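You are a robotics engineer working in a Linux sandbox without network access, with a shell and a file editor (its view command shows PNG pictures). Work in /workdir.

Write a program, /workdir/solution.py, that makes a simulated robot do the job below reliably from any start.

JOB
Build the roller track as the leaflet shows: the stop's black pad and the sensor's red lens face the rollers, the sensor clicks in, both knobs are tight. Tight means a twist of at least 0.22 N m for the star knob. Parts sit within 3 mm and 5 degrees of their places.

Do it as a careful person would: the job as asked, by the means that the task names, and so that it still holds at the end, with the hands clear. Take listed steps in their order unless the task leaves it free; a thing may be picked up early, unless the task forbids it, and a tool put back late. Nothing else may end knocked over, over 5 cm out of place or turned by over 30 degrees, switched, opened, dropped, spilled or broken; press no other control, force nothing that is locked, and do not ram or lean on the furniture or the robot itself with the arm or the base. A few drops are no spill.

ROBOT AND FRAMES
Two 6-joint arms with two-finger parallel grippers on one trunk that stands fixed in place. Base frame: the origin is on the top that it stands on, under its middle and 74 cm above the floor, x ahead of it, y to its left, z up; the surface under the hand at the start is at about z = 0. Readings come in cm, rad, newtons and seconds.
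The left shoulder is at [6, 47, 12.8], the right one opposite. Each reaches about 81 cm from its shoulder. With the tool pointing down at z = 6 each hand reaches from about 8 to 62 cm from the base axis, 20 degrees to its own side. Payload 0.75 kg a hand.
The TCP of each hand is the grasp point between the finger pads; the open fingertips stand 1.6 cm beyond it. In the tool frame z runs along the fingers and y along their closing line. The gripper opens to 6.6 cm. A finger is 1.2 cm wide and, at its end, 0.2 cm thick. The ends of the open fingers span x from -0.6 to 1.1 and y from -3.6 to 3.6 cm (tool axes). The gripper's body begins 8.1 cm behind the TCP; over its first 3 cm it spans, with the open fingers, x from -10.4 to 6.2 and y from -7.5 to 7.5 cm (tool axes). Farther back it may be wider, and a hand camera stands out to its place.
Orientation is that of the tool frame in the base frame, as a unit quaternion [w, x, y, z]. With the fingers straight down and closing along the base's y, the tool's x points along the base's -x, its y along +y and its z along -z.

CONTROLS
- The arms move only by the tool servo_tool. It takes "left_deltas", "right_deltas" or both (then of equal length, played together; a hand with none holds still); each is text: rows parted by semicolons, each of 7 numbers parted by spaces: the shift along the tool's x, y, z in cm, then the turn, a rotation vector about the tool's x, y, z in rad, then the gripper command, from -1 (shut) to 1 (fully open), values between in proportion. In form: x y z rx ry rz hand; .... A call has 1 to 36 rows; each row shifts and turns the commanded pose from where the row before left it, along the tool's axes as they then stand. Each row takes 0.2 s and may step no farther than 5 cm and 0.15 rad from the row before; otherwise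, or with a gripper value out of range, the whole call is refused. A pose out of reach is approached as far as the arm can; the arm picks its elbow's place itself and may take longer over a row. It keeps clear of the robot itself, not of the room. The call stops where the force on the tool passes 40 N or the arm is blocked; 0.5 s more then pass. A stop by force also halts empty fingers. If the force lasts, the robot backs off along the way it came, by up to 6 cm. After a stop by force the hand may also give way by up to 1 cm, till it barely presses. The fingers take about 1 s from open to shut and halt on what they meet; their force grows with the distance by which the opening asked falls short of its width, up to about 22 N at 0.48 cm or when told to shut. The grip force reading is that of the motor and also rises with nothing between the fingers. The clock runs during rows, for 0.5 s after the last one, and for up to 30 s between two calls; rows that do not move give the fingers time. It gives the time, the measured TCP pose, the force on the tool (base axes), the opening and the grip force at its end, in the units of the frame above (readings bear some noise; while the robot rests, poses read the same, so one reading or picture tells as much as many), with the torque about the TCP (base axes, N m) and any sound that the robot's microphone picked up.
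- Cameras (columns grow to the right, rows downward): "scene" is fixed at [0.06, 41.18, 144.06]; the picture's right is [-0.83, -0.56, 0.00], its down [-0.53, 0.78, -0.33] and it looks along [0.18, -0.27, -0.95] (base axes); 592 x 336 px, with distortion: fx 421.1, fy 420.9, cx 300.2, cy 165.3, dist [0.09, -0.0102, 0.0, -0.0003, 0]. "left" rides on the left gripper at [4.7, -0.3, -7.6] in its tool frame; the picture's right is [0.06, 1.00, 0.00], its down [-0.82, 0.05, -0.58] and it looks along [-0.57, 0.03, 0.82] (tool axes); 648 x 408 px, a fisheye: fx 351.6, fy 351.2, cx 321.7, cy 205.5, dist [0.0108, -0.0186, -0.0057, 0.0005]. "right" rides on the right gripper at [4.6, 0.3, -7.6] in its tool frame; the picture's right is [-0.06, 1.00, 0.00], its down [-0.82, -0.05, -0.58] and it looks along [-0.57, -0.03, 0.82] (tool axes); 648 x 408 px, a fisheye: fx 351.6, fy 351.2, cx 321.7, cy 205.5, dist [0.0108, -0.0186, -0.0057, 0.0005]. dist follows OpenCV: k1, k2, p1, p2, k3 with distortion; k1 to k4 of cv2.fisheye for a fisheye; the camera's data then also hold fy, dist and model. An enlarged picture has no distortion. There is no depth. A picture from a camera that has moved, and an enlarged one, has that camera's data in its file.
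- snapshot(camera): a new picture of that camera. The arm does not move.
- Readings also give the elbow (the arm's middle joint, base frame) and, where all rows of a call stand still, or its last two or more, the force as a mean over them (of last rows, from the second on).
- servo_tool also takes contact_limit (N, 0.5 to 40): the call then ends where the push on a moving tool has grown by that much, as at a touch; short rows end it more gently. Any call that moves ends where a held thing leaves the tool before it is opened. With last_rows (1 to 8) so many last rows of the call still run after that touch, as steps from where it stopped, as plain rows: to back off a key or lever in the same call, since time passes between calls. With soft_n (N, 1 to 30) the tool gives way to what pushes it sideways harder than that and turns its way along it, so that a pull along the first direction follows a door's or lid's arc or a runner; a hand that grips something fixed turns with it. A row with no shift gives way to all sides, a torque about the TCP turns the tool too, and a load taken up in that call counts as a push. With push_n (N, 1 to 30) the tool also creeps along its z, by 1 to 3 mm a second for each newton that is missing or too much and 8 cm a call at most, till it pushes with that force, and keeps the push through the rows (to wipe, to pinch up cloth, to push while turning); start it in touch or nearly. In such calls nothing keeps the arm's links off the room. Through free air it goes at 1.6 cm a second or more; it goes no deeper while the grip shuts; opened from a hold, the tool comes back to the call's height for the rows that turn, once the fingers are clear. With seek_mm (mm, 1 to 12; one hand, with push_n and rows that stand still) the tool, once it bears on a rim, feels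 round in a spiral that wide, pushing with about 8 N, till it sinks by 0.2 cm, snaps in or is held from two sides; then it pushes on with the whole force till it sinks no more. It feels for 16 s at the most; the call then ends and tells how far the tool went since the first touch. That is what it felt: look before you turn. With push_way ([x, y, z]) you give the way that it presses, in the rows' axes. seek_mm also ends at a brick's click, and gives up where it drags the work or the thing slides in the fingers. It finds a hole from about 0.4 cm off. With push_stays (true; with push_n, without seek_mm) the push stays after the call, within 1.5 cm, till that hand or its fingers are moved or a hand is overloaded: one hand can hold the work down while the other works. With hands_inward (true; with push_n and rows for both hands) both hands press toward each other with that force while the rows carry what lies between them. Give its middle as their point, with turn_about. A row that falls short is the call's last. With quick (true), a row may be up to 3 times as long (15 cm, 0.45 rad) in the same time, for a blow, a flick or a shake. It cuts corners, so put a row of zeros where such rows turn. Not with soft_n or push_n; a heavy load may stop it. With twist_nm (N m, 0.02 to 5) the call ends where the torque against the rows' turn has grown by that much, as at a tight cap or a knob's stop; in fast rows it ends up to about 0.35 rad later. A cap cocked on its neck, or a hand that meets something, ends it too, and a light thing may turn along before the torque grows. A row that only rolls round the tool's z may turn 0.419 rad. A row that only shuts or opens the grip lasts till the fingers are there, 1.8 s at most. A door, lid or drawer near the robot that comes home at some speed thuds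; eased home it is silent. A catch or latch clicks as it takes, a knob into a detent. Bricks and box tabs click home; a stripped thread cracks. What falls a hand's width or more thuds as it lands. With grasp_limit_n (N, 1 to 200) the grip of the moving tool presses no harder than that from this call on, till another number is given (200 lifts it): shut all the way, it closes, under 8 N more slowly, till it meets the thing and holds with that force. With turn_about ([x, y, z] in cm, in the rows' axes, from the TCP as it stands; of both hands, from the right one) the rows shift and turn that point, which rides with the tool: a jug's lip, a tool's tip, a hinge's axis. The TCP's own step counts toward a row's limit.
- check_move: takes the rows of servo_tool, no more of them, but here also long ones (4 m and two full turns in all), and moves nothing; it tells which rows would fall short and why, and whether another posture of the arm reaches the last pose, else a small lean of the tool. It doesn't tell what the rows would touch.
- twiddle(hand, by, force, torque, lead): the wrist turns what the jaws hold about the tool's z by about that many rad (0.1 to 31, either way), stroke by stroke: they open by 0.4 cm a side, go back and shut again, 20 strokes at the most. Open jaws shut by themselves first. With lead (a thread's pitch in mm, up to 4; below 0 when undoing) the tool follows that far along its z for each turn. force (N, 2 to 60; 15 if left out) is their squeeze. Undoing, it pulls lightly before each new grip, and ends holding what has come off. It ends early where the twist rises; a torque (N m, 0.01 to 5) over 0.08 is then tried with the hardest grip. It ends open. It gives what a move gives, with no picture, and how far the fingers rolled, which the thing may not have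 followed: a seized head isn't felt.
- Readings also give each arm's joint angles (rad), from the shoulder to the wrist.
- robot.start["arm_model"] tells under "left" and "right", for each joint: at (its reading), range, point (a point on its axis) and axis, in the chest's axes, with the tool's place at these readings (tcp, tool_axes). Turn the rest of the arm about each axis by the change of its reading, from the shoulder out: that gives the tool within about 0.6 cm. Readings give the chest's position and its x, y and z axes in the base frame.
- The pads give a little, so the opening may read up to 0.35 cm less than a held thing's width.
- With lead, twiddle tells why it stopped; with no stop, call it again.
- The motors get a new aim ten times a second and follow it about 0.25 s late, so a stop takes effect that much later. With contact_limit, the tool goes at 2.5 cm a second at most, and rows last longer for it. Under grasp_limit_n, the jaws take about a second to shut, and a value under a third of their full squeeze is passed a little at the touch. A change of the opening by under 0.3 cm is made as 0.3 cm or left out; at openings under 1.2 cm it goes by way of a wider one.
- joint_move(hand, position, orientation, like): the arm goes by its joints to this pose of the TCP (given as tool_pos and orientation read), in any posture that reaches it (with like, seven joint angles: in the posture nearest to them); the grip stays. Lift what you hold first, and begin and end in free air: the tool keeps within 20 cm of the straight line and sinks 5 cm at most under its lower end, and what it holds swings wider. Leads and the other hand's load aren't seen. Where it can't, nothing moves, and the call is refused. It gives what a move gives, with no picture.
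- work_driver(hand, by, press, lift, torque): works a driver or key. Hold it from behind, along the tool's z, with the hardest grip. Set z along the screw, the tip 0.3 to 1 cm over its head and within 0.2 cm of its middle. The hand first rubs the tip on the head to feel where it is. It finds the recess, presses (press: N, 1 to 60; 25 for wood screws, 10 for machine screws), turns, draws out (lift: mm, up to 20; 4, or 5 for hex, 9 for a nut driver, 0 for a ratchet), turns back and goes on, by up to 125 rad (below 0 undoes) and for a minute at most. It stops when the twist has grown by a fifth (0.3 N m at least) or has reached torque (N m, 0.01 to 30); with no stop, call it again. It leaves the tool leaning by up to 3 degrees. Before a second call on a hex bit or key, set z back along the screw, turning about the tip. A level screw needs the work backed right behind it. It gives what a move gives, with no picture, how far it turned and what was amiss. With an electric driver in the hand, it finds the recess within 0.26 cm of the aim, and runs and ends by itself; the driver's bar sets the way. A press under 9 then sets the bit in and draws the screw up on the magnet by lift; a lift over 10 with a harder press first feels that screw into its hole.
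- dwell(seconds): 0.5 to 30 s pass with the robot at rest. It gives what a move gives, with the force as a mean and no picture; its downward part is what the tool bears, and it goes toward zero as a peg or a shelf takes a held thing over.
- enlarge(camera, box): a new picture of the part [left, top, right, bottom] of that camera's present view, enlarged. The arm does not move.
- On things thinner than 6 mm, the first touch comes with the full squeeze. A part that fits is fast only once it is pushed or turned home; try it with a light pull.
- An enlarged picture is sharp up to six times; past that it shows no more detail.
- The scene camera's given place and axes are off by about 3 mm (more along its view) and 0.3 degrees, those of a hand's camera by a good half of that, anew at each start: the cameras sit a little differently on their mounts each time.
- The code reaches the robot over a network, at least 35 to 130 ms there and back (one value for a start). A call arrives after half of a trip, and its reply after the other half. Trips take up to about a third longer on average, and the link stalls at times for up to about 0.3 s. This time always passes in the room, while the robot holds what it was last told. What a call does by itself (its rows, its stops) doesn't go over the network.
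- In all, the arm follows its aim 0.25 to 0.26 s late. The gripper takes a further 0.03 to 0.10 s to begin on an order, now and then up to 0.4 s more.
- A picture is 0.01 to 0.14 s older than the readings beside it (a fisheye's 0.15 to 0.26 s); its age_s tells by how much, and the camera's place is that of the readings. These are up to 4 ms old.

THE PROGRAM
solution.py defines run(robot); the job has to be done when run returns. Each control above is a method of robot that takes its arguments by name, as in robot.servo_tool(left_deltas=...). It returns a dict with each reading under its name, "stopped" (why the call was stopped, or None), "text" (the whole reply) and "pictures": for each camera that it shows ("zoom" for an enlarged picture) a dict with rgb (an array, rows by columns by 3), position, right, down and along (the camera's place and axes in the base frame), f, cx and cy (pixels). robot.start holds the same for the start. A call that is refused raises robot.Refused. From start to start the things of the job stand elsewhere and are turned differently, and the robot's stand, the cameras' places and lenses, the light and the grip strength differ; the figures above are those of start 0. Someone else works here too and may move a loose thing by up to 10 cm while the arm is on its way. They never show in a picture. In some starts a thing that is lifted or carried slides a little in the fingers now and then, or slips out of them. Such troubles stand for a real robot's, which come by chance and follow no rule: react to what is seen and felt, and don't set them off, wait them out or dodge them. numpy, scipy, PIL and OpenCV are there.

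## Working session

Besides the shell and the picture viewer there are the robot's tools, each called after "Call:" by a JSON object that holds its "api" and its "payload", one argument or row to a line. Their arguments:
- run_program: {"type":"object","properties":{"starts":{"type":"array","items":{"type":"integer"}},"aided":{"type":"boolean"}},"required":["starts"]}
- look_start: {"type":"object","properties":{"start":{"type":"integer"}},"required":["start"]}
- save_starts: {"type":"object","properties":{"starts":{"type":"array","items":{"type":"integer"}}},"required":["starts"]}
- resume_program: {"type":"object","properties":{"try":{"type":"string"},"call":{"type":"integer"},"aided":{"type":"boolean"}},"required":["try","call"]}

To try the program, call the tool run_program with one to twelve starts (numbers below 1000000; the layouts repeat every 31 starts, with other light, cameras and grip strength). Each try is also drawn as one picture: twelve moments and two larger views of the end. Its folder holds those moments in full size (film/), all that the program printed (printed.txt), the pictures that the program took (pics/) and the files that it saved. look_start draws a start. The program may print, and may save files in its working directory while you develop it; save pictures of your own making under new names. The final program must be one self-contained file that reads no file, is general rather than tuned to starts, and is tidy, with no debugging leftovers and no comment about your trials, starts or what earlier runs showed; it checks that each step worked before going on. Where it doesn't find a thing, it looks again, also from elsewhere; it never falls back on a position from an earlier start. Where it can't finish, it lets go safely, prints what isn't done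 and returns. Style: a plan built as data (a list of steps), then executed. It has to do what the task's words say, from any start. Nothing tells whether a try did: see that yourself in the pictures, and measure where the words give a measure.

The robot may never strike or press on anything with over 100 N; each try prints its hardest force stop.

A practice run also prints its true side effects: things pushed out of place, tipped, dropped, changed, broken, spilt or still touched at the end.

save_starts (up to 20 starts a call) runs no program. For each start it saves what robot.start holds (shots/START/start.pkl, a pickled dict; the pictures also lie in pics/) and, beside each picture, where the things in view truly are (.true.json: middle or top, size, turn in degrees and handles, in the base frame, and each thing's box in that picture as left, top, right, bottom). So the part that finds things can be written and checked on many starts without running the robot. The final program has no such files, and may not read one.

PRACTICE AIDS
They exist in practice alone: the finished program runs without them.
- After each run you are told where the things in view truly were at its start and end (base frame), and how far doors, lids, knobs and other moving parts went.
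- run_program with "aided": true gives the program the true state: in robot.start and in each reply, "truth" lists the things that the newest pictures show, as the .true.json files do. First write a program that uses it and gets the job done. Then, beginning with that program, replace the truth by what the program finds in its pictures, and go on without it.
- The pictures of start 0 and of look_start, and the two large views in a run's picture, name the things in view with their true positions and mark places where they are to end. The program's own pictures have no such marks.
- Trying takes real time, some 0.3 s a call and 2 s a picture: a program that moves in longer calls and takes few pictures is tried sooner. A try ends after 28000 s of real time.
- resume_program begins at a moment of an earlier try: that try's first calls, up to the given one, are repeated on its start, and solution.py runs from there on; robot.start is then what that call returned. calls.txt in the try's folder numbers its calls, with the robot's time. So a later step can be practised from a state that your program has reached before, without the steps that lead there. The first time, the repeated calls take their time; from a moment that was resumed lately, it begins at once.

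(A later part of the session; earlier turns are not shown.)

```bash
cd /workdir && ls && wc -l src/*.py dev/*.py && cat src/a_geometry.py src/b_parts.py
```

```text
dev
pics
runs
shots
solution.py
src
start0
   235 src/a_geometry.py
   184 src/b_parts.py
   301 src/c_vision.py
   119 src/d_belief.py
   235 src/e_arm.py
   252 src/f_cell.py
    81 src/g_planner.py
   182 src/h_skills.py
    23 src/z_plan.py
    58 dev/base0.py
     9 dev/build.py
    23 dev/cam0.py
     6 dev/fm.py
    48 dev/hooks.py
    48 dev/ld.py
    68 dev/load.py
    64 dev/mock.py
    18 dev/mont.py
    63 dev/pmodels.py
     7 dev/sub.py
    12 dev/t_aim.py
    15 dev/t_col.py
    12 dev/t_err.py
    31 dev/t_err2.py
    31 dev/t_finger.py
    28 dev/t_frame.py
    24 dev/t_frame2.py
    21 dev/t_parts.py
    12 dev/t_parts2.py
     7 dev/t_reach.py
    12 dev/t_steps.py
    19 dev/t_sweep.py
  2248 total
import functools
import itertools

import cv2
import numpy as np
from scipy.linalg import block_diag
from scipy.spatial import ConvexHull
from scipy.spatial.transform import Rotation

# --------------------------------------------------------------------------------------
# Poses: 4 x 4 matrices, lengths in cm, angles in rad
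# --------------------------------------------------------------------------------------

DEG = np.pi / 180
UP = np.array([0.0, 0.0, 1.0])


def pose(position=(0, 0, 0), rotation=None):
    T = np.eye(4)
    T[:3, 3] = position
    if rotation is not None:
        T[:3, :3] = rotation
    return T


def turn(vector):
    return Rotation.from_rotvec(np.array(vector, float)).as_matrix()


def turn_vector(R):
    return Rotation.from_matrix(R[:3, :3]).as_rotvec()


def rot_x(a):
    c, s = np.cos(a), np.sin(a)
    return np.array([[1, 0, 0], [0, c, -s], [0, s, c]])


def rot_y(a):
    c, s = np.cos(a), np.sin(a)
    return np.array([[c, 0, s], [0, 1, 0], [-s, 0, c]])


def rot_z(a):
    c, s = np.cos(a), np.sin(a)
    return np.array([[c, -s, 0], [s, c, 0], [0, 0, 1]])


def flat(x, y, yaw, z=0.0):
    return pose((x, y, z), rot_z(yaw))


def heading(T):
    return np.arctan2(T[1, 0], T[0, 0])


def inverse(T):
    return pose(-T[:3, :3].T @ T[:3, 3], T[:3, :3].T)


def apply(T, points):
    """The points as moved by a pose, or by each of many."""
    if T.ndim == 3:
        return points @ T[:, :3, :3].transpose(0, 2, 1) + T[:, None, :3, 3]
    return np.asarray(points, float) @ T[:3, :3].T + T[:3, 3]


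def nudge(six):
    return pose(six[:3], turn(six[3:]))


def difference(A, B):
    """The shift and turn, in A's axes, that lead from A to B."""
    D = inverse(A) @ B
    return np.r_[D[:3, 3], turn_vector(D)]


def adjoint(T):
    """Carries a small shift and turn from T's axes into those in which T is given."""
    R = T[:3, :3]
    return np.block([[R, np.cross(T[:3, 3], R.T).T], [np.zeros((3, 3)), R]])


def shifted(T, by):
    T = np.array(T)
    T[..., :3, 3] += by
    return T


def raised(T, by):
    return shifted(T, UP * by)


def between(A, B, share):
    return A @ nudge(difference(A, B) * share)


def unit(v):
    return v / (np.linalg.norm(v, axis=-1, keepdims=True) + 1e-12)


def wrap(angle, period=2 * np.pi):
    return (angle + period / 2) % period - period / 2


# --------------------------------------------------------------------------------------
# Shapes: unions of convex solids, with points sampled along their edges
# --------------------------------------------------------------------------------------

def box(xs, ys, zs):
    return np.array(list(itertools.product(xs, ys, zs)), float)


def prism(profile, ys):
    """An x-z profile drawn out along y."""
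    return np.array([(x, y, z) for x, z in profile for y in ys], float)


def lathe(profile, axis=2, at=(0, 0, 0), sides=24):
    """A profile of (place on the axis, radius) turned about a coordinate axis."""
    a = (np.arange(sides) + 0.5) * 2 * np.pi / sides
    rings = [np.c_[r * np.cos(a), r * np.sin(a), np.full(sides, h)] for h, r in profile]
    return np.roll(np.vstack(rings), axis - 2, axis=1) + at


class Solid:
    """A convex solid. Its looks name the colour feature in which it stands out."""

    def __init__(self, points, looks=None, hole=False):
        self.points, self.looks, self.hole = points, looks, hole
        self.hull = ConvexHull(points)
        self.planes = np.unique(self.hull.equations.round(6), axis=0)
        self.centre, self.half = (points.max(0) + points.min(0)) / 2, np.ptp(points, axis=0) / 2
        self.radius = np.linalg.norm(points - self.centre, axis=1).max()

    def depth(self, points):
        """How far the points lie inside; below zero outside."""
        return -(points @ self.planes[:, :3].T + self.planes[:, 3]).max(axis=1)

    def edges(self):
        hull = self.hull
        for i, (corners, others) in enumerate(zip(hull.simplices, hull.neighbors)):
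            for k, j in enumerate(others):
                a, b = hull.equations[i, :3], hull.equations[j, :3]
                if j > i and a @ b < 0.9999:
                    yield self.points[np.delete(corners, k)], a, b

    def blocks(self, points, eye):
        """Which lines of sight from the points to the eye pass through the solid."""
        start = points @ self.planes[:, :3].T + self.planes[:, 3] + 0.015
        slope = (self.planes[:, :3] @ eye + self.planes[:, 3] + 0.015) - start
        cut = -start / np.where(np.abs(slope) < 1e-9, 1e-9, slope)
        enter = np.where(slope < -1e-9, cut, 0).max(axis=1)
        leave = np.where(slope < -1e-9, 1, cut).min(axis=1)
        return np.maximum(enter, 0) < np.minimum(leave, 1)


class Shape:
    def __init__(self, solids, spacing=0.3, real=None):
        """`real` tells which points lie on true edges, where the shape is a part of something larger."""
        self.solids = [s for s in solids if not s.hole]
        self.corners = np.vstack([s.points for s in self.solids])
        self.centre, self.half = (self.corners.max(0) + self.corners.min(0)) / 2, np.ptp(self.corners, axis=0) / 2
        self.radius = np.linalg.norm(self.corners - self.centre, axis=1).max()
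        self.centres, self.radii = np.array([s.centre for s in self.solids]), np.array([s.radius for s in self.solids])
        rows, looks = [], []
        for solid in solids:
            for (p, q), a, b in solid.edges() if solid.looks else ():
                length = np.linalg.norm(q - p)
                if solid.hole and max(a[2], b[2]) < 0.99:
                    continue
                count = max(1, int(length / spacing + 0.37))
                for share in (np.arange(count) + 0.5) / count:
                    rows.append(np.r_[p + share * (q - p), (q - p) / length, a, b,
                                      length / count, solid.hole])
                    looks.append(solid.looks)
        rows, looks = np.array(rows).reshape(-1, 14), np.array(looks)
        P, A, B, hole = rows[:, :3], rows[:, 6:9], rows[:, 9:12], rows[:, 13] > 0
        keep = real(P) if real else np.ones(len(rows), bool)
        sharp = (A * B).sum(1) < 0.9
        for solid in self.solids:
            for out, inside in ((A, B), (B, A)):
                keep &= hole | ~sharp | (solid.depth(P + 0.02 * (out - inside)) < 0)
            keep &= hole | (solid.depth(P + 0.02 * (A + B)) < 0)
        self.at, self.along, self.a, self.b = P[keep], rows[keep, 3:6], A[keep], B[keep]
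        self.length, self.hole, self.sharp, self.looks = rows[keep, 12], hole[keep], sharp[keep], looks[keep]

    def distance(self, points, far):
        """About how far the points lie from the shape, up to `far`."""
        result = np.full(len(points), float(far))
        near = np.flatnonzero((np.abs(points - self.centre) < self.half + far).all(axis=1))
        for solid in self.solids if len(near) else ():
            from_box = np.linalg.norm(np.maximum(np.abs(points[near] - solid.centre) - solid.half, 0), axis=1)
            close = from_box < np.maximum(result[near], 1e-6)
            index, from_box = near[close], np.where(from_box[close] > 0, from_box[close], -far)
            result[index] = np.minimum(result[index], np.maximum(from_box, -solid.depth(points[index])))
        return result

    def blocks(self, points, eye, looks=None):
        """Which points the shape, or its solids with these looks, hides from the eye."""
        covered = np.zeros(len(points), bool)
        offsets = self.centres - eye
        along = offsets @ unit(points - eye).T
        near = (offsets ** 2).sum(1)[:, None] - along ** 2 < self.radii[:, None] ** 2
        near &= along - self.radii[:, None] < np.linalg.norm(points - eye, axis=1)
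        for k in np.flatnonzero(near.any(axis=1)):
            if looks in (None, self.solids[k].looks):
                index = np.flatnonzero(near[k] & ~covered)
                covered[index] = self.solids[k].blocks(points[index], eye)
        return covered


def spread_out(points, count):
    """So many of the points, as far from each other as may be."""
    chosen, apart = [], np.linalg.norm(points - points.mean(0), axis=1)
    for _ in range(count):
        chosen.append(points[apart.argmax()])
        apart = np.minimum(apart, np.linalg.norm(points - chosen[-1], axis=1))
    return np.array(chosen)


def hidden(points, eye, bodies):
    """Which points are hidden from the eye by the bodies: shapes with their poses."""
    covered = np.zeros(len(points), bool)
    for shape, place in bodies:
        back, index = inverse(place), np.flatnonzero(~covered)
        covered[index] = shape.blocks(apply(back, points[index]), apply(back, eye))
    return covered


def distance(points, bodies, far=7.0):
    """How far the points lie from the nearest of the bodies."""
    rows = points.reshape(-1, 3)
    return np.min([shape.distance(apply(inverse(T), rows), far) for shape, T in bodies], axis=0).reshape(points.shape[:-1])

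# --------------------------------------------------------------------------------------
# The parts of the kit, the bench and the gripper
# --------------------------------------------------------------------------------------

HALF_TURN = flat(0, 0, np.pi)
TIP = 1.58          # from the TCP to the fingertips
PAD_X = 0.3         # the middle of the pads, along the tool's x
WIDE = 6.6          # the opening of the open gripper
SIDE_Y, SIDE_TOP = 11.39, 4.1
SLOTS = 4.6 * (np.arange(6) - 2.5)
CRADLE_BEDS = [pose((x, 0, 2.2)) for x in (-5.6, 0, 5.6)]


class Kind:
    """What is known of a sort of thing.

    `tint` is its first solid's colour against the bench's, as logarithms: red over green, blue
    over green, and green. `rests` are the ways it can lie on the bench, and `yaws` the headings,
    in degrees, at which it is looked for. `twins` are turns that leave it the same, `mix_ups`
    turns after which it only looks much the same.
    """

    def __init__(self, name, solids, tint=None, rests=(pose(),), yaws=range(0, 180, 3), twins=(pose(),), mix_ups=(),
                 grasps=(), **sampling):
        self.name, self.shape, self.tint = name, Shape(solids, **sampling), tint
        self.rests, self.yaws, self.twins, self.mix_ups, self.grasps = rests, yaws, twins, list(mix_ups), list(grasps)
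        self.steady = len(rests)
        self.skin = spread_out(self.shape.at, int(30 + 6 * min(self.shape.radius, 15)))
        half = solids[0].half * np.where(solids[0].half > 0.7 * solids[0].half.max(), 0.7, 0.4)
        self.core = solids[0].centre + np.vstack([box(*[(-h, h) for h in half * share]) for share in (0.2, 0.6, 1)])


class Grasp:
    """A pose of the tool in a thing's axes, with the width between the fingers."""

    def __init__(self, place, width, cost):
        self.pose, self.width, self.cost = place, width, cost


def grasps(point, closing, approach, pitches, width, beyond, cost=0.0, pad=PAD_X):
    """Grasps over a point, both ways round, with the fingertips `beyond` it."""
    for pitch, sign in itertools.product(pitches, (1, -1)):
        y, z = sign * np.array(closing, float), turn(np.multiply(closing, pitch * DEG)) @ approach
        R = np.c_[np.cross(y, z), y, z]
        yield Grasp(pose(point - R @ (pad, 0, TIP - beyond), R), width, cost)


def comb(ends, ys, foot, top, slots, looks):
    """A wall with chamfered slots, each given by its middle, half width and floor."""
    solids, start, lead = [], ends[0], 0
    for middle, half, floor in slots + [(ends[1], 0, None)]:
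        end, trail = middle - half, 0.17 if floor else 0
        solids.append(Solid(prism([(start, foot), (end, foot), (end, top - trail), (end - trail, top),
                                   (start + lead, top), (start, top - lead)], ys), looks))
        if floor:
            solids.append(Solid(box((end, middle + half), ys, (foot, floor)), looks))
        start, lead = middle + half, trail
    return solids


def frame_kind():
    """Its origin lies between the studs; x runs to the stop's slot, y to the socket's side."""
    solids = [Solid(box((s * 9.55, s * 13.46), (-10.39, 10.39), (0.3, 1.24)), "top") for s in (1, -1)]
    solids.append(Solid(box((12.16, 15.24), (12.95, 15.24), (0.12, 3.38)), "dark"))
    slots = [(x, 0.46, 3.0) for x in SLOTS] + [(16.3, 0.77, 2.6)]
    for y in (SIDE_Y, -SIDE_Y):
        solids += comb((-13.98, 18.48), (y - 1, y + 1), 0.1, SIDE_TOP, slots, "top")
        solids.append(Solid(lathe([(SIDE_TOP, 0.39), (6.12, 0.39), (6.42, 0.31)], 2, (0, y, 0), 16), "any"))
        for x in (-9.2, 9.2):
            solids.append(Solid(lathe([(SIDE_TOP, 0.3), (5.03, 0.3), (5.31, 0.18)], 2, (x, y, 0), 16), "any"))
    return Kind("frame", solids, (0.25, 0, 0.5), mix_ups=[HALF_TURN])


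def cradle_kind():
    solids = [Solid(box((-8.2, 8.2), (-12.2, 12.2), (0, 0.5)), "wood")]
    for y in (11.4, -11.4):
        solids += comb((-8.2, 8.2), (y - 0.8, y + 0.8), 0.5, 2.6, [(x, 0.55, 1.8) for x in (-5.6, 0, 5.6)], "wood")
    return Kind("cradle", solids, (0.44, -0.29, -0.2), twins=[pose(), HALF_TURN])


def roller_kind(name, tint):
    solids = [Solid(lathe([(-10.32, 0.95), (-10.05, 1.15), (10.05, 1.15), (10.32, 0.95)], 1, sides=32), "any"),
              Solid(lathe([(-11.8, 0.4), (11.8, 0.4)], 1, sides=16), "any")]
    spins = np.arange(-60, 61, 10) * DEG
    holds = [g for a in spins[3:-3] for g in grasps((0, 0, 0), rot_y(a)[:, 0], -rot_y(a)[:, 2], range(-30, 31, 10), 2.3, 0.8)]
    twins = [T @ pose(rotation=rot_y(a)) for T in (pose(), HALF_TURN) for a in spins]
    return Kind(name, solids, tint, [pose((0, 0, 1.15))], twins=twins, grasps=holds)


def stop_kind():
    """Its pad is on the side of -x."""
    solids = [Solid(box((-0.69, 0.69), (-12.4, 12.4), (1.15, 5)), "red"),
              Solid(box((-0.69, 0.69), (-10.32, 10.32), (0, 1.15)), "red"),
              Solid(box((-1, -0.69), (-9, 9), (3.2, 4.7)), "dark")]
    holds = grasps((-0.15, 0, 4.0), (1, 0, 0), -UP, range(-40, 41, 10), 1.7, 0.7)
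    return Kind("end stop", solids, (1.05, -0.06, -0.6), mix_ups=[HALF_TURN], grasps=holds)


def sensor_kind():
    """Its lens looks along -y, its cable stub along +y."""
    solids = [Solid(box((-1.09, 1.09), (-0.68, 0.68), (0, 4.2)), "blue"),
              Solid(lathe([(0.68, 0.4), (1.32, 0.4)], 1, (0, 0, 3.27), 16), "any")]
    lying = pose((0, 2.1, 0.68), rot_x(np.pi / 2))
    holds = list(grasps((0, 0, 3.3), (1, 0, 0), -UP, (-20, -10, 0, 10, 20), 2.2, 0.5))
    holds += grasps((0, 0.15, 3.0), (1, 0, 0), -UP, (-42, -48), 2.2, 0.3)
    holds += grasps((0, 0.1, 2.2), (1, 0, 0), -UP, (-70, -90, -110), 2.2, 0.45)
    return Kind("sensor", solids, (-0.22, 0.52, -0.25), [lying, pose()], range(0, 180, 15),
                mix_ups=[pose((0, 0, 4.2), rot_y(np.pi))], grasps=holds, spacing=0.12)


def guide_kind():
    solids = [Solid(box((-12.8, 12.8), (-1, 1), (0, 1.57)), "yellow")]
    for x, r in ((-9.2, 0.365), (0, 0.465), (9.2, 0.365)):
        solids.append(Solid(lathe([(0, r), (1.57, r)], 2, (x, 0, 0), 16), "yellow", hole=True))
    holds = [g for x in (0, -4.6, 4.6) for g in grasps((x, 0, 0.9), (0, 1, 0), -UP, range(-40, 41, 10), 2.0, 0.55, abs(x) / 2)]
    return Kind("guide rail", solids, (0.36, -0.95, 0.4), twins=[pose(), HALF_TURN], grasps=holds)


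def knob_kind():
    solids = [Solid(lathe([(1.1, 1.55), (2.5, 1.55)]), "black"), Solid(lathe([(0, 1.0), (1.1, 1.0)]), "black")]
    sixths = [rot_z(k * np.pi / 3) for k in range(6)]
    solids += [Solid(lathe([(1.1, 0.64), (2.5, 0.64)], 2, 1.15 * R[:, 0], 16), "black") for R in sixths]
    holds = [g for R in sixths[:3] for g in grasps((0, 0, 1.8), R[:, 1], -UP, (0,), 3.25, 0.7, pad=0)]
    holds += [g for R in sixths[:3] for g in grasps((0, 0, 1.8), R[:, 1], -UP, (-45, -30, -15, 15, 30, 45), 3.25, 0.6)]
    twins = [flat(0, 0, k * np.pi / 6) for k in range(12)]
    return Kind("star knob", solids, (0.25, 0, -0.65), yaws=range(0, 60, 20), twins=twins,
                mix_ups=[flat(0, 0, 20 * DEG), flat(0, 0, -20 * DEG)], grasps=holds, spacing=0.15)


def leaflet_kind():
    """The sheet on its stand, which leans back along +x."""
    solids = [Solid(prism([(-9.6, 0.1), (-9.4, 0), (4.1, 26.4), (3.9, 26.5)], (-21, 21)), "paper")]
    for k in range(1, 9):
        solids.append(Solid(prism([(-9.3 + 1.5 * k, 0), (-9.3 + 1.5 * k, 2.9 * k), (9.6, 0)], (-19, 19))))
    return Kind("leaflet", solids, yaws=range(-16, 17, 2), spacing=1.0)


def bench_kind():
    """The corner between the pegboard ahead and the wall on the right."""
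    solids = [Solid(box((-60, 0), (0, 45), (-0.01, 0)), "bench"),
              Solid(box((0.4, 3), (0, 140), (0, 60))), Solid(box((-130, 3), (-7, -4), (0, 100)))]
    return Kind("bench", solids, yaws=range(-8, 9), spacing=1.5, real=lambda points: np.abs(points[:, :2]).min(axis=1) < 0.01)


FRAME, CRADLE, LEAFLET, BENCH = frame_kind(), cradle_kind(), leaflet_kind(), bench_kind()
STEEL, BRAKE = roller_kind("steel roller", (0.25, 0, 0.3)), roller_kind("brake roller", (0.26, 0, -0.75))
STOP, SENSOR, GUIDE, KNOB = stop_kind(), sensor_kind(), guide_kind(), knob_kind()


def finger_shape(sign):
    """A finger, its pad in the plane y = 0, on the side of y that `sign` gives."""
    blade = [(0.91, 0, TIP), (0.91, 0.17, TIP), (-0.07, 0, 1.54), (-0.07, 0.16, 1.54),
             (-3.2, 0.86, -7), (2.59, 3.94, -7), (2.59, 0.96, -7), (-3.2, 2.5, -7)]
    root = np.vstack([lathe([(0.35, 1.15), (5.5, 1.15)], 1, (1.6, 0, -5.1), 12), box((-2.5, 2.5), (0.55, 5.5), (-6, -8))])
    return Shape([Solid(np.multiply(blade, (1, sign, 1)), "dark"), Solid(root * (1, sign, 1))])


FINGERS = {sign: finger_shape(sign) for sign in (-1, 1)}
HAND = Shape([Solid(box((-4, 6.2), (-7.5, 7.5), (-13, -8.1))), Solid(box((-10.4, -4), (-3.2, 3.2), (-14, -8.1))),
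              Solid(box((-5, 5), (-4.5, 4.5), (-24, -13)))])
LINK = Shape([Solid(box((-4.5, 4.5), (-4.5, 4.5), (-3, 35)))])
TRUNK = Shape([Solid(lathe([(0, 5.5), (4, 5.5)], sides=8)), Solid(lathe([(0, 4), (72, 4)], sides=8))]
              + [Solid(lathe([(0, r), (h, r)], 2, (6, y, 0), 12)) for y in (47, -47) for r, h in ((11, 3), (7.5, 18))])
TOP = Shape([Solid(box((-100, 200), (-200, 200), (-10, 0)))])
BENCH_FRONT = Shape([Solid(box((-20, 5), (-200, 200), (0, 5)))])       # nothing is set down there
MOUNTS = {"left": pose((4.69, -0.29, -7.69), turn(np.array([-28.06, -26.41, 83.63]) * DEG)),
          "right": pose((4.61, 0.29, -7.54), turn(np.array([-26.88, -28.48, 90.22]) * DEG))}


def fingers(gap):
    return [(shape, pose((0, sign * gap / 2, 0))) for sign, shape in FINGERS.items()]


def hand_balls(gap):
    """Balls that cover the hand: their middles in the tool's axes, and their radii."""
    blade = FINGERS[1].solids[0].points
    tips, roots = blade[[0, 1, 2, 3]], blade[[6, 5, 4, 7]]
    finger = np.vstack([tips + share * (roots - tips) for share in (0, 0.05, 0.1, 0.16, 0.23, 0.3, 0.4, 0.5, 0.65, 0.8)])
    finger = np.vstack([finger, (finger[1::4] + finger[3::4]) / 2, box((0.5, 2.7), (1, 3, 5), (-4.2,))]) + (0, gap / 2, 0)
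    body = np.vstack([box(np.linspace(-3, 5.2, 5), np.linspace(-6.5, 6.5, 7), (-9,)), box((-5, -7, -9.4), (-2.2, 0, 2.2), (-9,)),
                      box((-9.4,), (-2.2, 2.2), (-13,)), box((-3, 5.2), (-6.5, 6.5), (-12,)), box((5, 7.5), (-1.5, 1.5), (-8,))])
    balls = [(finger, 0), (finger * (1, -1, 1), 0), (body, 1.1), (box((0,), (0,), (-16, -20, -24)), 5.5)]
    return np.vstack([p for p, _ in balls]), np.concatenate([np.full(len(p), r) for p, r in balls])
```

```bash
cd /workdir && cat src/c_vision.py src/d_belief.py
```

```text
# --------------------------------------------------------------------------------------
# Pictures, and fitting shapes to the edges in them
# --------------------------------------------------------------------------------------

# The mix of red, green and blue in which a surface is brighter than what is around it.
FEATURES = {"top": (1.0, 0, 0), "wood": (1.0, 0, -0.7), "yellow": (0.5, 0.5, -1.0),
            "red": (1.0, -1.0, 0), "blue": (-0.5, -1.0, 1.5), "dark": (-0.3, -0.7, 0), "black": (0.6, -1.4, 0),
            "paper": (0.5, 0.3, 0.2), "bench": (-1.5, 1.5, 0), "any": (0, 0, 0)}


class View:
    """A picture with the lens that took it."""

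    def __init__(self, picture):
        self.rgb = np.asarray(picture["rgb"])[..., :3]
        self.focus = np.array([picture["f"], picture.get("fy", picture["f"])])
        self.centre = np.array([picture["cx"], picture["cy"]], float)
        self.fisheye = picture.get("model") == "fisheye"
        self.dist = list(picture.get("dist", np.zeros(5)))
        self.size = np.array(self.rgb.shape[1::-1])
        self.image = cv2.GaussianBlur(self.rgb.astype(np.float32), (0, 0), 0.7)

    def pixels(self, X):
        """Where points given in the camera's axes show in the picture."""
        k = self.dist
        if self.fisheye:
            r = np.hypot(X[..., 0], X[..., 1]) + 1e-9
            t = np.minimum(np.arctan2(r, X[..., 2]), 1.2)
            t2 = t * t
            u = X[..., :2] * (t * (1 + t2 * (k[0] + t2 * (k[1] + t2 * (k[2] + t2 * k[3])))) / r)[..., None]
        else:
            u = X[..., :2] / np.maximum(X[..., 2:], 1e-3)
            r2 = np.minimum((u * u).sum(-1, keepdims=True), 3.0)
            u = u * (1 + r2 * (k[0] + r2 * k[1]))
        return u * self.focus + self.centre

    def inside(self, pixels, margin=3):
        return ((pixels > margin) & (pixels < self.size - 1 - margin)).all(axis=-1)

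    def slopes(self, blur):
        """How the colours change along the columns and the rows, per width of the blur."""
        soft = cv2.GaussianBlur(self.image, (0, 0), 0.55 * blur)
        return [cv2.Sobel(soft, cv2.CV_32F, *d, borderType=cv2.BORDER_REPLICATE) * (blur / 8) for d in ((1, 0), (0, 1))]

    def colours(self, pixels):
        shape = pixels.shape[:-1]
        grid = pixels.astype(np.float32).reshape(shape[0], -1, 2)
        found = cv2.remap(self.image, grid[..., 0], grid[..., 1], cv2.INTER_LINEAR, borderMode=cv2.BORDER_REPLICATE)
        return found.reshape(shape + (3,))


class Edges:
    """The edge points of a shape that show in a view, and the way across each of them."""

    def __init__(self, view, shape, in_camera, blockers, up, cropped=True):
        eye = inverse(in_camera)[:3, 3]
        sight = unit(eye - shape.at)
        see_a, see_b = (shape.a * sight).sum(1), (shape.b * sight).sum(1)
        rank_a = np.where(see_a > 0.08, shape.a @ up, -9)
        rank_b = np.where(see_b > 0.08, shape.b @ up, -9)
        outline = (see_a > 0) != (see_b > 0)
        first = np.where(outline, see_a > 0, rank_a > rank_b)[:, None]
        face, other = np.where(first, shape.a, shape.b), np.where(first, shape.b, shape.a)
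        level = face @ up > 0.9
        keep = outline | (shape.sharp & level & (np.minimum(see_a, see_b) > 0))
        keep &= (shape.looks != "top") | level
        for looks in ("dark", "black"):
            dark = np.flatnonzero(keep & (shape.looks == looks))
            behind = shape.at[dark] + 0.03 * unit(shape.a + shape.b)[dark] - 6 * sight[dark]
            keep[dark] = outline[dark] & ~shape.blocks(behind, eye, looks)
        X = apply(in_camera, shape.at)
        keep &= (X[:, 2] > 0.3 * np.linalg.norm(X, axis=1)) & (view.inside(view.pixels(X)) | (not cropped))
        index = np.flatnonzero(keep)
        index = index[~shape.blocks(shape.at[index], eye)]
        index = index[~hidden(X[index], np.zeros(3), blockers)]
        self.view, self.at, self.looks = view, shape.at[index], shape.looks[index]
        X, R = X[index], in_camera[:3, :3]
        self.pixels = view.pixels(X)
        step = view.pixels(X + 0.01 * shape.along[index] @ R.T) - self.pixels
        self.across = unit(step[:, ::-1] * [1, -1])
        inward = np.where(shape.sharp[index, None], np.cross(face[index], shape.along[index]), -face[index])
        inward *= np.where(shape.sharp[index], -np.sign((inward * other[index]).sum(1)), 1)[:, None]
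        side = ((view.pixels(X + 0.01 * inward @ R.T) - self.pixels) * self.across).sum(1)
        self.across *= (np.sign(side) * np.where(shape.hole[index], -1, 1))[:, None]
        self.share = np.minimum(np.linalg.norm(step, axis=1) * 100 * shape.length[index] / 5, 1.5)
        self.play = np.hypot(1.2, 0.025 * view.focus[0] / np.linalg.norm(X, axis=1))      # pixels that it may be off
        self.mix = np.array([FEATURES[name] for name in self.looks]).reshape(-1, 3)

    def __len__(self):
        return len(self.at)

    def contrast(self, change):
        """How well changes of colour across the edges suit their looks."""
        signed = (change * self.mix[:, None]).sum(-1)
        return np.where((self.looks == "any")[:, None], np.linalg.norm(change, axis=-1) * 0.6, signed)

    def search(self, reach):
        """For each point the nearest clear edge: how far across it lies, and its strength."""
        steps = np.arange(-reach - 2, reach + 2.1, 0.5)
        line = self.view.colours(self.pixels[:, None] + steps[:, None] * self.across[:, None])
        strength = self.contrast((line[:, 4:] - line[:, :-4]) / 2)
        middle, places = strength[:, 1:-1], steps[3:-3]
        peak = (middle >= strength[:, :-2]) & (middle > strength[:, 2:]) & (middle > 2.5)
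        merit = np.where(peak, np.sqrt(np.abs(middle)) * np.exp(-0.5 * (places / reach) ** 2), 0)
        best, each = merit.argmax(1), np.arange(len(self))
        a, b, c = (strength[each, best + k] for k in range(3))
        offset = places[best] + 0.25 * (a - c) / np.minimum(a - 2 * b + c, -1e-6)
        found = merit[each, best] > 0
        return np.where(found, offset, 0), np.where(found, b, 0)


class Fit:
    """Brings the bodies' edges onto those in a view, by moving the bodies and the camera.

    A body is a shape with its pose in the room. The covariance is that of the camera's pose and
    of each body's, all in their own axes. `others` stand still and `riders` move with the camera;
    both only hide what lies behind them.
    """

    def __init__(self, view, camera, bodies, covariance, others=(), riders=()):
        self.view, self.others, self.riders = view, list(others), list(riders)
        self.shapes = [shape for shape, _ in bodies]
        self.start = [camera] + [place for _, place in bodies]
        sizes, ways = np.linalg.eigh(covariance)
        self.root = (ways * np.sqrt(np.abs(sizes)))[:, sizes > 1e-10]
        self.x = np.zeros(self.root.shape[1])
        self.information = np.eye(len(self.x))

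    @property
    def poses(self):
        """The camera's pose, then the bodies'."""
        steps = (self.root @ self.x).reshape(-1, 6)
        return [T @ nudge(step) for T, step in zip(self.start, steps)]

    def edges(self):
        """Yields each body's edges, and how their pixels move with the unknowns."""
        camera, *places = self.poses
        seen = [(shape, inverse(camera) @ T) for shape, T in list(zip(self.shapes, places)) + self.others] + self.riders
        for k, (shape, T) in enumerate(seen[:len(places)]):
            edges = Edges(self.view, shape, T, seen[:k] + seen[k + 1:], places[k][2, :3])
            if len(edges):
                X = apply(T, edges.at)
                slope = np.stack([(self.view.pixels(X + d) - edges.pixels) * 1e3 for d in np.eye(3) * 1e-3], -1)
                own = slope @ T[:3, :3]
                J = np.dstack([own, np.cross(edges.at[:, None], own)]) @ self.root[6 * k + 6:6 * k + 12]
                yield k, edges, J - np.dstack([slope, np.cross(X[:, None], slope)]) @ self.root[:6]

    def refine(self, reaches):
        for reach in reaches:
            rows = [(np.einsum("ni,nij->nj", e.across, J), *e.search(reach), e.share) for _, e, J in self.edges()]
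            if not rows:
                break
            J, offset, strength, share = map(np.concatenate, zip(*rows))
            base = 0.5 * share * np.minimum(strength / 10, 1)
            step = np.zeros(len(self.x))
            for width in np.geomspace(reach, max(0.8, reach / 5), 5):
                weight = base / (1 + ((offset - J @ step) / width) ** 2) ** 2
                self.information = (J.T * weight) @ J + np.eye(len(step))
                step = np.linalg.solve(self.information, J.T @ (weight * offset) - self.x)
            self.x = self.x + step
        return self.rate()

    def rate(self):
        """Notes for each body how much edge should show, and what share of it does."""
        self.shown, met = np.full(len(self.shapes), 1e-6), np.zeros(len(self.shapes))
        for k, edges, _ in self.edges():
            offset, strength = edges.search(3)
            self.shown[k] += edges.share.sum()
            met[k] += edges.share @ (np.minimum(strength / 5, 1) * np.exp(-0.5 * (offset / edges.play) ** 2))
        self.match = met / self.shown
        self.score = met.sum() - 0.4 * self.shown.sum() - 0.5 * self.x @ self.x
        return self

    def guesses(self, count):
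        """The most promising values of the unknowns, from a grid over their main effects."""
        view, parts = self.view, [(e, J) for _, e, J in self.edges()]
        if not parts:
            return []
        pixels, across, mix, share = (np.concatenate([getattr(e, n) for e, _ in parts])
                                      for n in ("pixels", "across", "mix", "share"))
        J = np.concatenate([J for _, J in parts])
        pick = np.searchsorted(np.cumsum(share), (np.arange(160) + 0.5) / 160 * share.sum())
        pixels, across, mix, J = pixels[pick], across[pick], mix[pick], J[pick]
        _, sizes, ways = np.linalg.svd(J.reshape(-1, J.shape[2]) / np.sqrt(len(J)), full_matrices=False)
        sizes, ways, pitch = sizes[:4], ways[:4], 2.5
        while np.prod(2 * (3 * sizes // pitch) + 1) > 30000:
            pitch *= 1.1
        axes = [np.arange(-n, n + 1) * pitch / (s + 1e-9) for s in sizes for n in [3 * s // pitch]]
        grid = np.stack(np.meshgrid(*axes), -1).reshape(-1, len(sizes))
        grid = grid[(grid ** 2).sum(1) < 13] @ ways
        slopes = view.slopes(pitch)
        merit = -0.5 * (grid ** 2).sum(1)
        for p, n, m, j in zip(pixels, across, mix, J):
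            at = p + grid @ j.T
            col, row = np.clip(at + 0.5, 0, view.size - 1).astype(int).T
            value = edge_strength([s[row, col] for s in slopes], n, m)
            merit += np.where(view.inside(at), np.clip(value / 25, -0.3, 1), 0.15)
        best = []
        while len(best) < count and merit.max() > -np.inf:
            best.append(grid[merit.argmax()])
            merit[np.linalg.norm((grid - best[-1]) @ ways.T * sizes, axis=1) < 2.2 * pitch] = -np.inf
        return [self.x + step for step in best if np.linalg.norm(step @ ways.T * sizes) > 2]

    def solve(self, count=3):
        tries = []
        for x in [self.x] + self.guesses(count):
            self.x = x
            tries.append((self.refine((7, 5, 3)).score, self.x))
        self.x = max(tries, key=lambda t: t[0])[1]
        return self.refine((4, 2.5, 2.5))


def edge_strength(slopes, across, mix):
    """How clearly the slopes of colour show an edge with that way across it and that mix."""
    change, aside = (slopes[0] * a + slopes[1] * b for a, b in (across, (across[1], -across[0])))
    if np.any(mix):
        return change @ mix - 0.7 * np.abs(aside @ mix)
    return 0.4 * (np.linalg.norm(change, axis=-1) - np.linalg.norm(aside, axis=-1))


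def likeness(colours, bench, tint):
    """How well colours suit a tint, from 0 to 1."""
    ratio = np.log((colours + 10) / (bench + 10))
    hue = np.hypot(ratio[..., 0] - ratio[..., 1] - tint[0], ratio[..., 2] - ratio[..., 1] - tint[1])
    return np.exp(-0.5 * (hue / (0.05 + 0.35 * np.hypot(*tint[:2]))) ** 2 - 0.5 * ((ratio[..., 1] - tint[2]) / 0.45) ** 2)


class Sweep:
    """Searches a stretch of the bench, in one view, for the edges and the colour of a kind."""

    def __init__(self, view, camera, low, high, blockers):
        self.view, self.in_room, self.eye, self.blockers = view, inverse(camera), camera[:3, 3], blockers
        self.low, self.high = np.array(low, float), np.array(high, float)
        self.middle = np.r_[(self.low + self.high) / 2, 0]

    def layer(self, height, pitch, pad):
        """The pixels of a level grid, and which of them are in view."""
        xs, ys = (np.arange(a - pad * pitch, b + (pad + 0.5) * pitch, pitch) for a, b in zip(self.low, self.high))
        points = np.stack(np.meshgrid(xs, ys, [height], indexing="ij"), -1)[:, :, 0]
        X = apply(self.in_room, points)
        pixels, coarse = self.view.pixels(X).astype(np.float32), points[1::3, 1::3]
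        covered = hidden(coarse.reshape(-1, 3), self.eye, self.blockers).reshape(coarse.shape[:2])
        covered = cv2.resize(covered.astype(np.uint8), (len(ys), len(xs)), interpolation=cv2.INTER_NEAREST)
        return pixels, self.view.inside(pixels) & (X[..., 2] > 1) & (covered == 0)

    def samples(self, kind, placing):
        """The points by which a placing is rated, with what is looked for there and its weight."""
        edges = Edges(self.view, kind.shape, self.in_room @ shifted(placing, self.middle), [], placing[2, :3], cropped=False)
        pick = np.searchsorted(np.cumsum(edges.share), (np.arange(80) + 0.5) / 80 * edges.share.sum()) if len(edges) else []
        points = apply(placing, edges.at)
        x, y = (((self.view.pixels(apply(self.in_room, points + self.middle + d)) - edges.pixels) * edges.across).sum(1)
                for d in np.eye(3)[:2] * 0.01)
        for k in pick:
            yield points[k], (edges.looks[k], round(np.arctan2(y[k], x[k]) * 8 / np.pi) % 16 * np.pi / 8), 0.65 / 80
        for point in apply(placing, kind.core) if kind.tint else ():
            yield point, None, 0.35 / len(kind.core)

    def best(self, kind, placings, count):
        """The best poses, each with its merit, from shifting the placings over the stretch."""
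        pitch = 0.3 if kind.shape.radius < 5 else 0.5
        pad = int((np.linalg.norm(kind.shape.at, axis=1).max() + 3) / pitch)
        slopes = self.view.slopes(max(1.0, pitch * self.view.focus[0] / np.linalg.norm(self.middle - self.eye)))
        layer = functools.cache(lambda height: self.layer(height, pitch, pad))
        pixels, shown = layer(0)
        if shown.sum() < 100:
            return []
        bench = np.median(self.view.colours(pixels)[shown], axis=0)

        @functools.cache
        def texture(height):
            pixels = layer(height)[0]
            return [cv2.remap(s, pixels, None, cv2.INTER_LINEAR) for s in slopes], np.gradient(pixels, axis=(0, 1))

        @functools.cache
        def rating(height, sought):
            pixels, shown = layer(height)
            if sought is None:
                value = likeness(self.view.colours(pixels), bench, kind.tint)
            else:
                (looks, way), (local, (by_x, by_y)) = sought, texture(height)
                along = unit(float(np.sin(way)) * by_x - float(np.cos(way)) * by_y)
                value = edge_strength(local, (along[..., 1:], -along[..., :1]), np.float32(FEATURES[looks]))
                value = np.maximum(value / (np.abs(value) + 4), -0.2)
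            return (100 * np.where(shown, value, 0.15)).astype(np.int8)

        rows, cols = np.subtract(shown.shape, 2 * pad)
        top, choice = np.full((rows, cols), -1, np.float32), np.zeros((rows, cols), int)
        for k, placing in enumerate(placings):
            total = np.zeros_like(top)
            for (x, y, z), sought, weight in self.samples(kind, placing):
                i, j = pad + round(x / pitch), pad + round(y / pitch)
                total += rating(round(z / 0.6) * 0.6, sought)[i:i + rows, j:j + cols] * np.float32(weight / 100)
            choice[total > top], top = k, np.maximum(top, total)
        found = []
        for _ in range(count):
            i, j = np.unravel_index(top.argmax(), top.shape)
            found.append((top[i, j], shifted(placings[choice[i, j]], np.r_[self.low + pitch * np.array([i, j]), 0])))
            cv2.circle(top, (int(j), int(i)), int((2 + kind.shape.radius / 4) / pitch), -1.0, -1)
        return found


# --------------------------------------------------------------------------------------
# What is believed about where things are, and how surely
# --------------------------------------------------------------------------------------

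class Setback(Exception):
    """Something did not go as planned; the step may be tried again."""


class Belief:
    """A Kalman filter over the errors of the arms, the cameras and the things, six numbers each."""

    def __init__(self):
        self.covariance, self.owners = np.zeros((0, 0)), []

    def add(self, correct, spread=np.zeros(6)):
        span = slice(len(self.covariance), len(self.covariance) + 6)
        self.covariance = block_diag(self.covariance, np.diag(np.square(spread)))
        self.owners.append((span, correct))
        return span

    def rows(self, span):
        return np.eye(len(self.covariance))[span]

    def fade(self, span, keep, added):
        self.covariance[span] *= keep
        self.covariance[:, span] *= keep
        self.covariance[span, span] += added

    def absorb(self, fit, slopes):
        gain = self.covariance @ slopes.T @ (fit.root / (fit.root ** 2).sum(0))
        self.covariance -= gain @ (np.eye(len(fit.x)) - np.linalg.inv(fit.information)) @ gain.T
        for span, correct in self.owners:
            correct(gain[span] @ fit.x)


class Thing:
    """A thing with its pose: in the room, or on a base (a hand or another thing) that carries it."""

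    def __init__(self, belief, kind):
        self.belief, self.kind, self.base, self.local = belief, kind, None, None
        self.span = belief.add(self.correct)

    @property
    def found(self):
        return self.local is not None and (self.base is None or self.base.found)

    @property
    def pose(self):
        return self.base.pose @ self.local if self.base else self.local

    @property
    def body(self):
        return self.kind.shape, self.pose

    @property
    def centre(self):
        return apply(self.pose, self.kind.shape.centre)

    def slopes(self):
        """How the error of its pose depends on the belief's unknowns."""
        own = self.belief.rows(self.span)
        return own + adjoint(inverse(self.local)) @ self.base.slopes() if self.base else own

    def correct(self, step):
        if self.local is not None:
            self.local = self.local @ nudge(step)

    def put(self, place, spread, base=None):
        """Takes the thing to be at a new place, which is given in the base's axes."""
        self.base, self.local = base, place
        self.belief.fade(self.span, 0, 0)
        self.loosen(spread)

    def loosen(self, spread):
        """Adds doubt: shifts along the base's axes and turns about them."""
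        ways = np.kron(np.eye(2), self.local[:3, :3].T) * spread
        if self.kind in (STEEL, BRAKE):
            ways[4] = 0
        self.belief.fade(self.span, 1, ways @ ways.T)

    def turn(self, mix_up):
        """Takes the thing to lie the other way round."""
        self.local, covariance, carry = self.local @ mix_up, self.belief.covariance, adjoint(inverse(mix_up))
        covariance[self.span] = carry @ covariance[self.span]
        covariance[:, self.span] = covariance[:, self.span] @ carry.T

    def lose(self):
        self.base = self.local = None


def on_bench(shift, degrees):
    """The doubt about a thing that lies flat."""
    return np.array([shift, shift, 0.01, 0.001, 0.001, degrees * DEG])


class Camera(Thing):
    """The scene camera, or the one on an arm; that one learns how it sits from the fingers in its picture."""

    def __init__(self, belief, name, picture, arm=None):
        super().__init__(belief, None)
        self.name, self.lens = name, View(picture)
        if arm:
            spread = block_diag(np.diag(np.r_[np.full(3, 0.15), np.full(3, 0.003)] ** 2), np.zeros((12, 12)))
            fit = Fit(self.lens, MOUNTS[name], fingers(arm.gap), spread).solve()
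            self.put(fit.poses[0], np.r_[0.03, 0.02, 0.04, np.full(3, 0.1 * DEG)], arm)
            belief.fade(self.span, 1, fit.root[:6] @ np.linalg.solve(fit.information, fit.root[:6].T))
        else:
            axes = Rotation.from_matrix(np.array([picture["right"], picture["down"], picture["along"]]).T).as_matrix()
            self.put(pose(picture["position"], axes), np.r_[0.4, 0.4, 0.7, np.full(3, 0.35 * DEG)])

    @property
    def riders(self):
        return [(shape, inverse(self.local) @ T) for shape, T in fingers(self.base.gap)] if self.base else []

    def pixels(self, view, points):
        return view.pixels(apply(inverse(self.pose), points))

    def shows(self, view, points, margin=3):
        return (apply(inverse(self.pose), points)[:, 2] > 1) & view.inside(self.pixels(view, points), margin)
```

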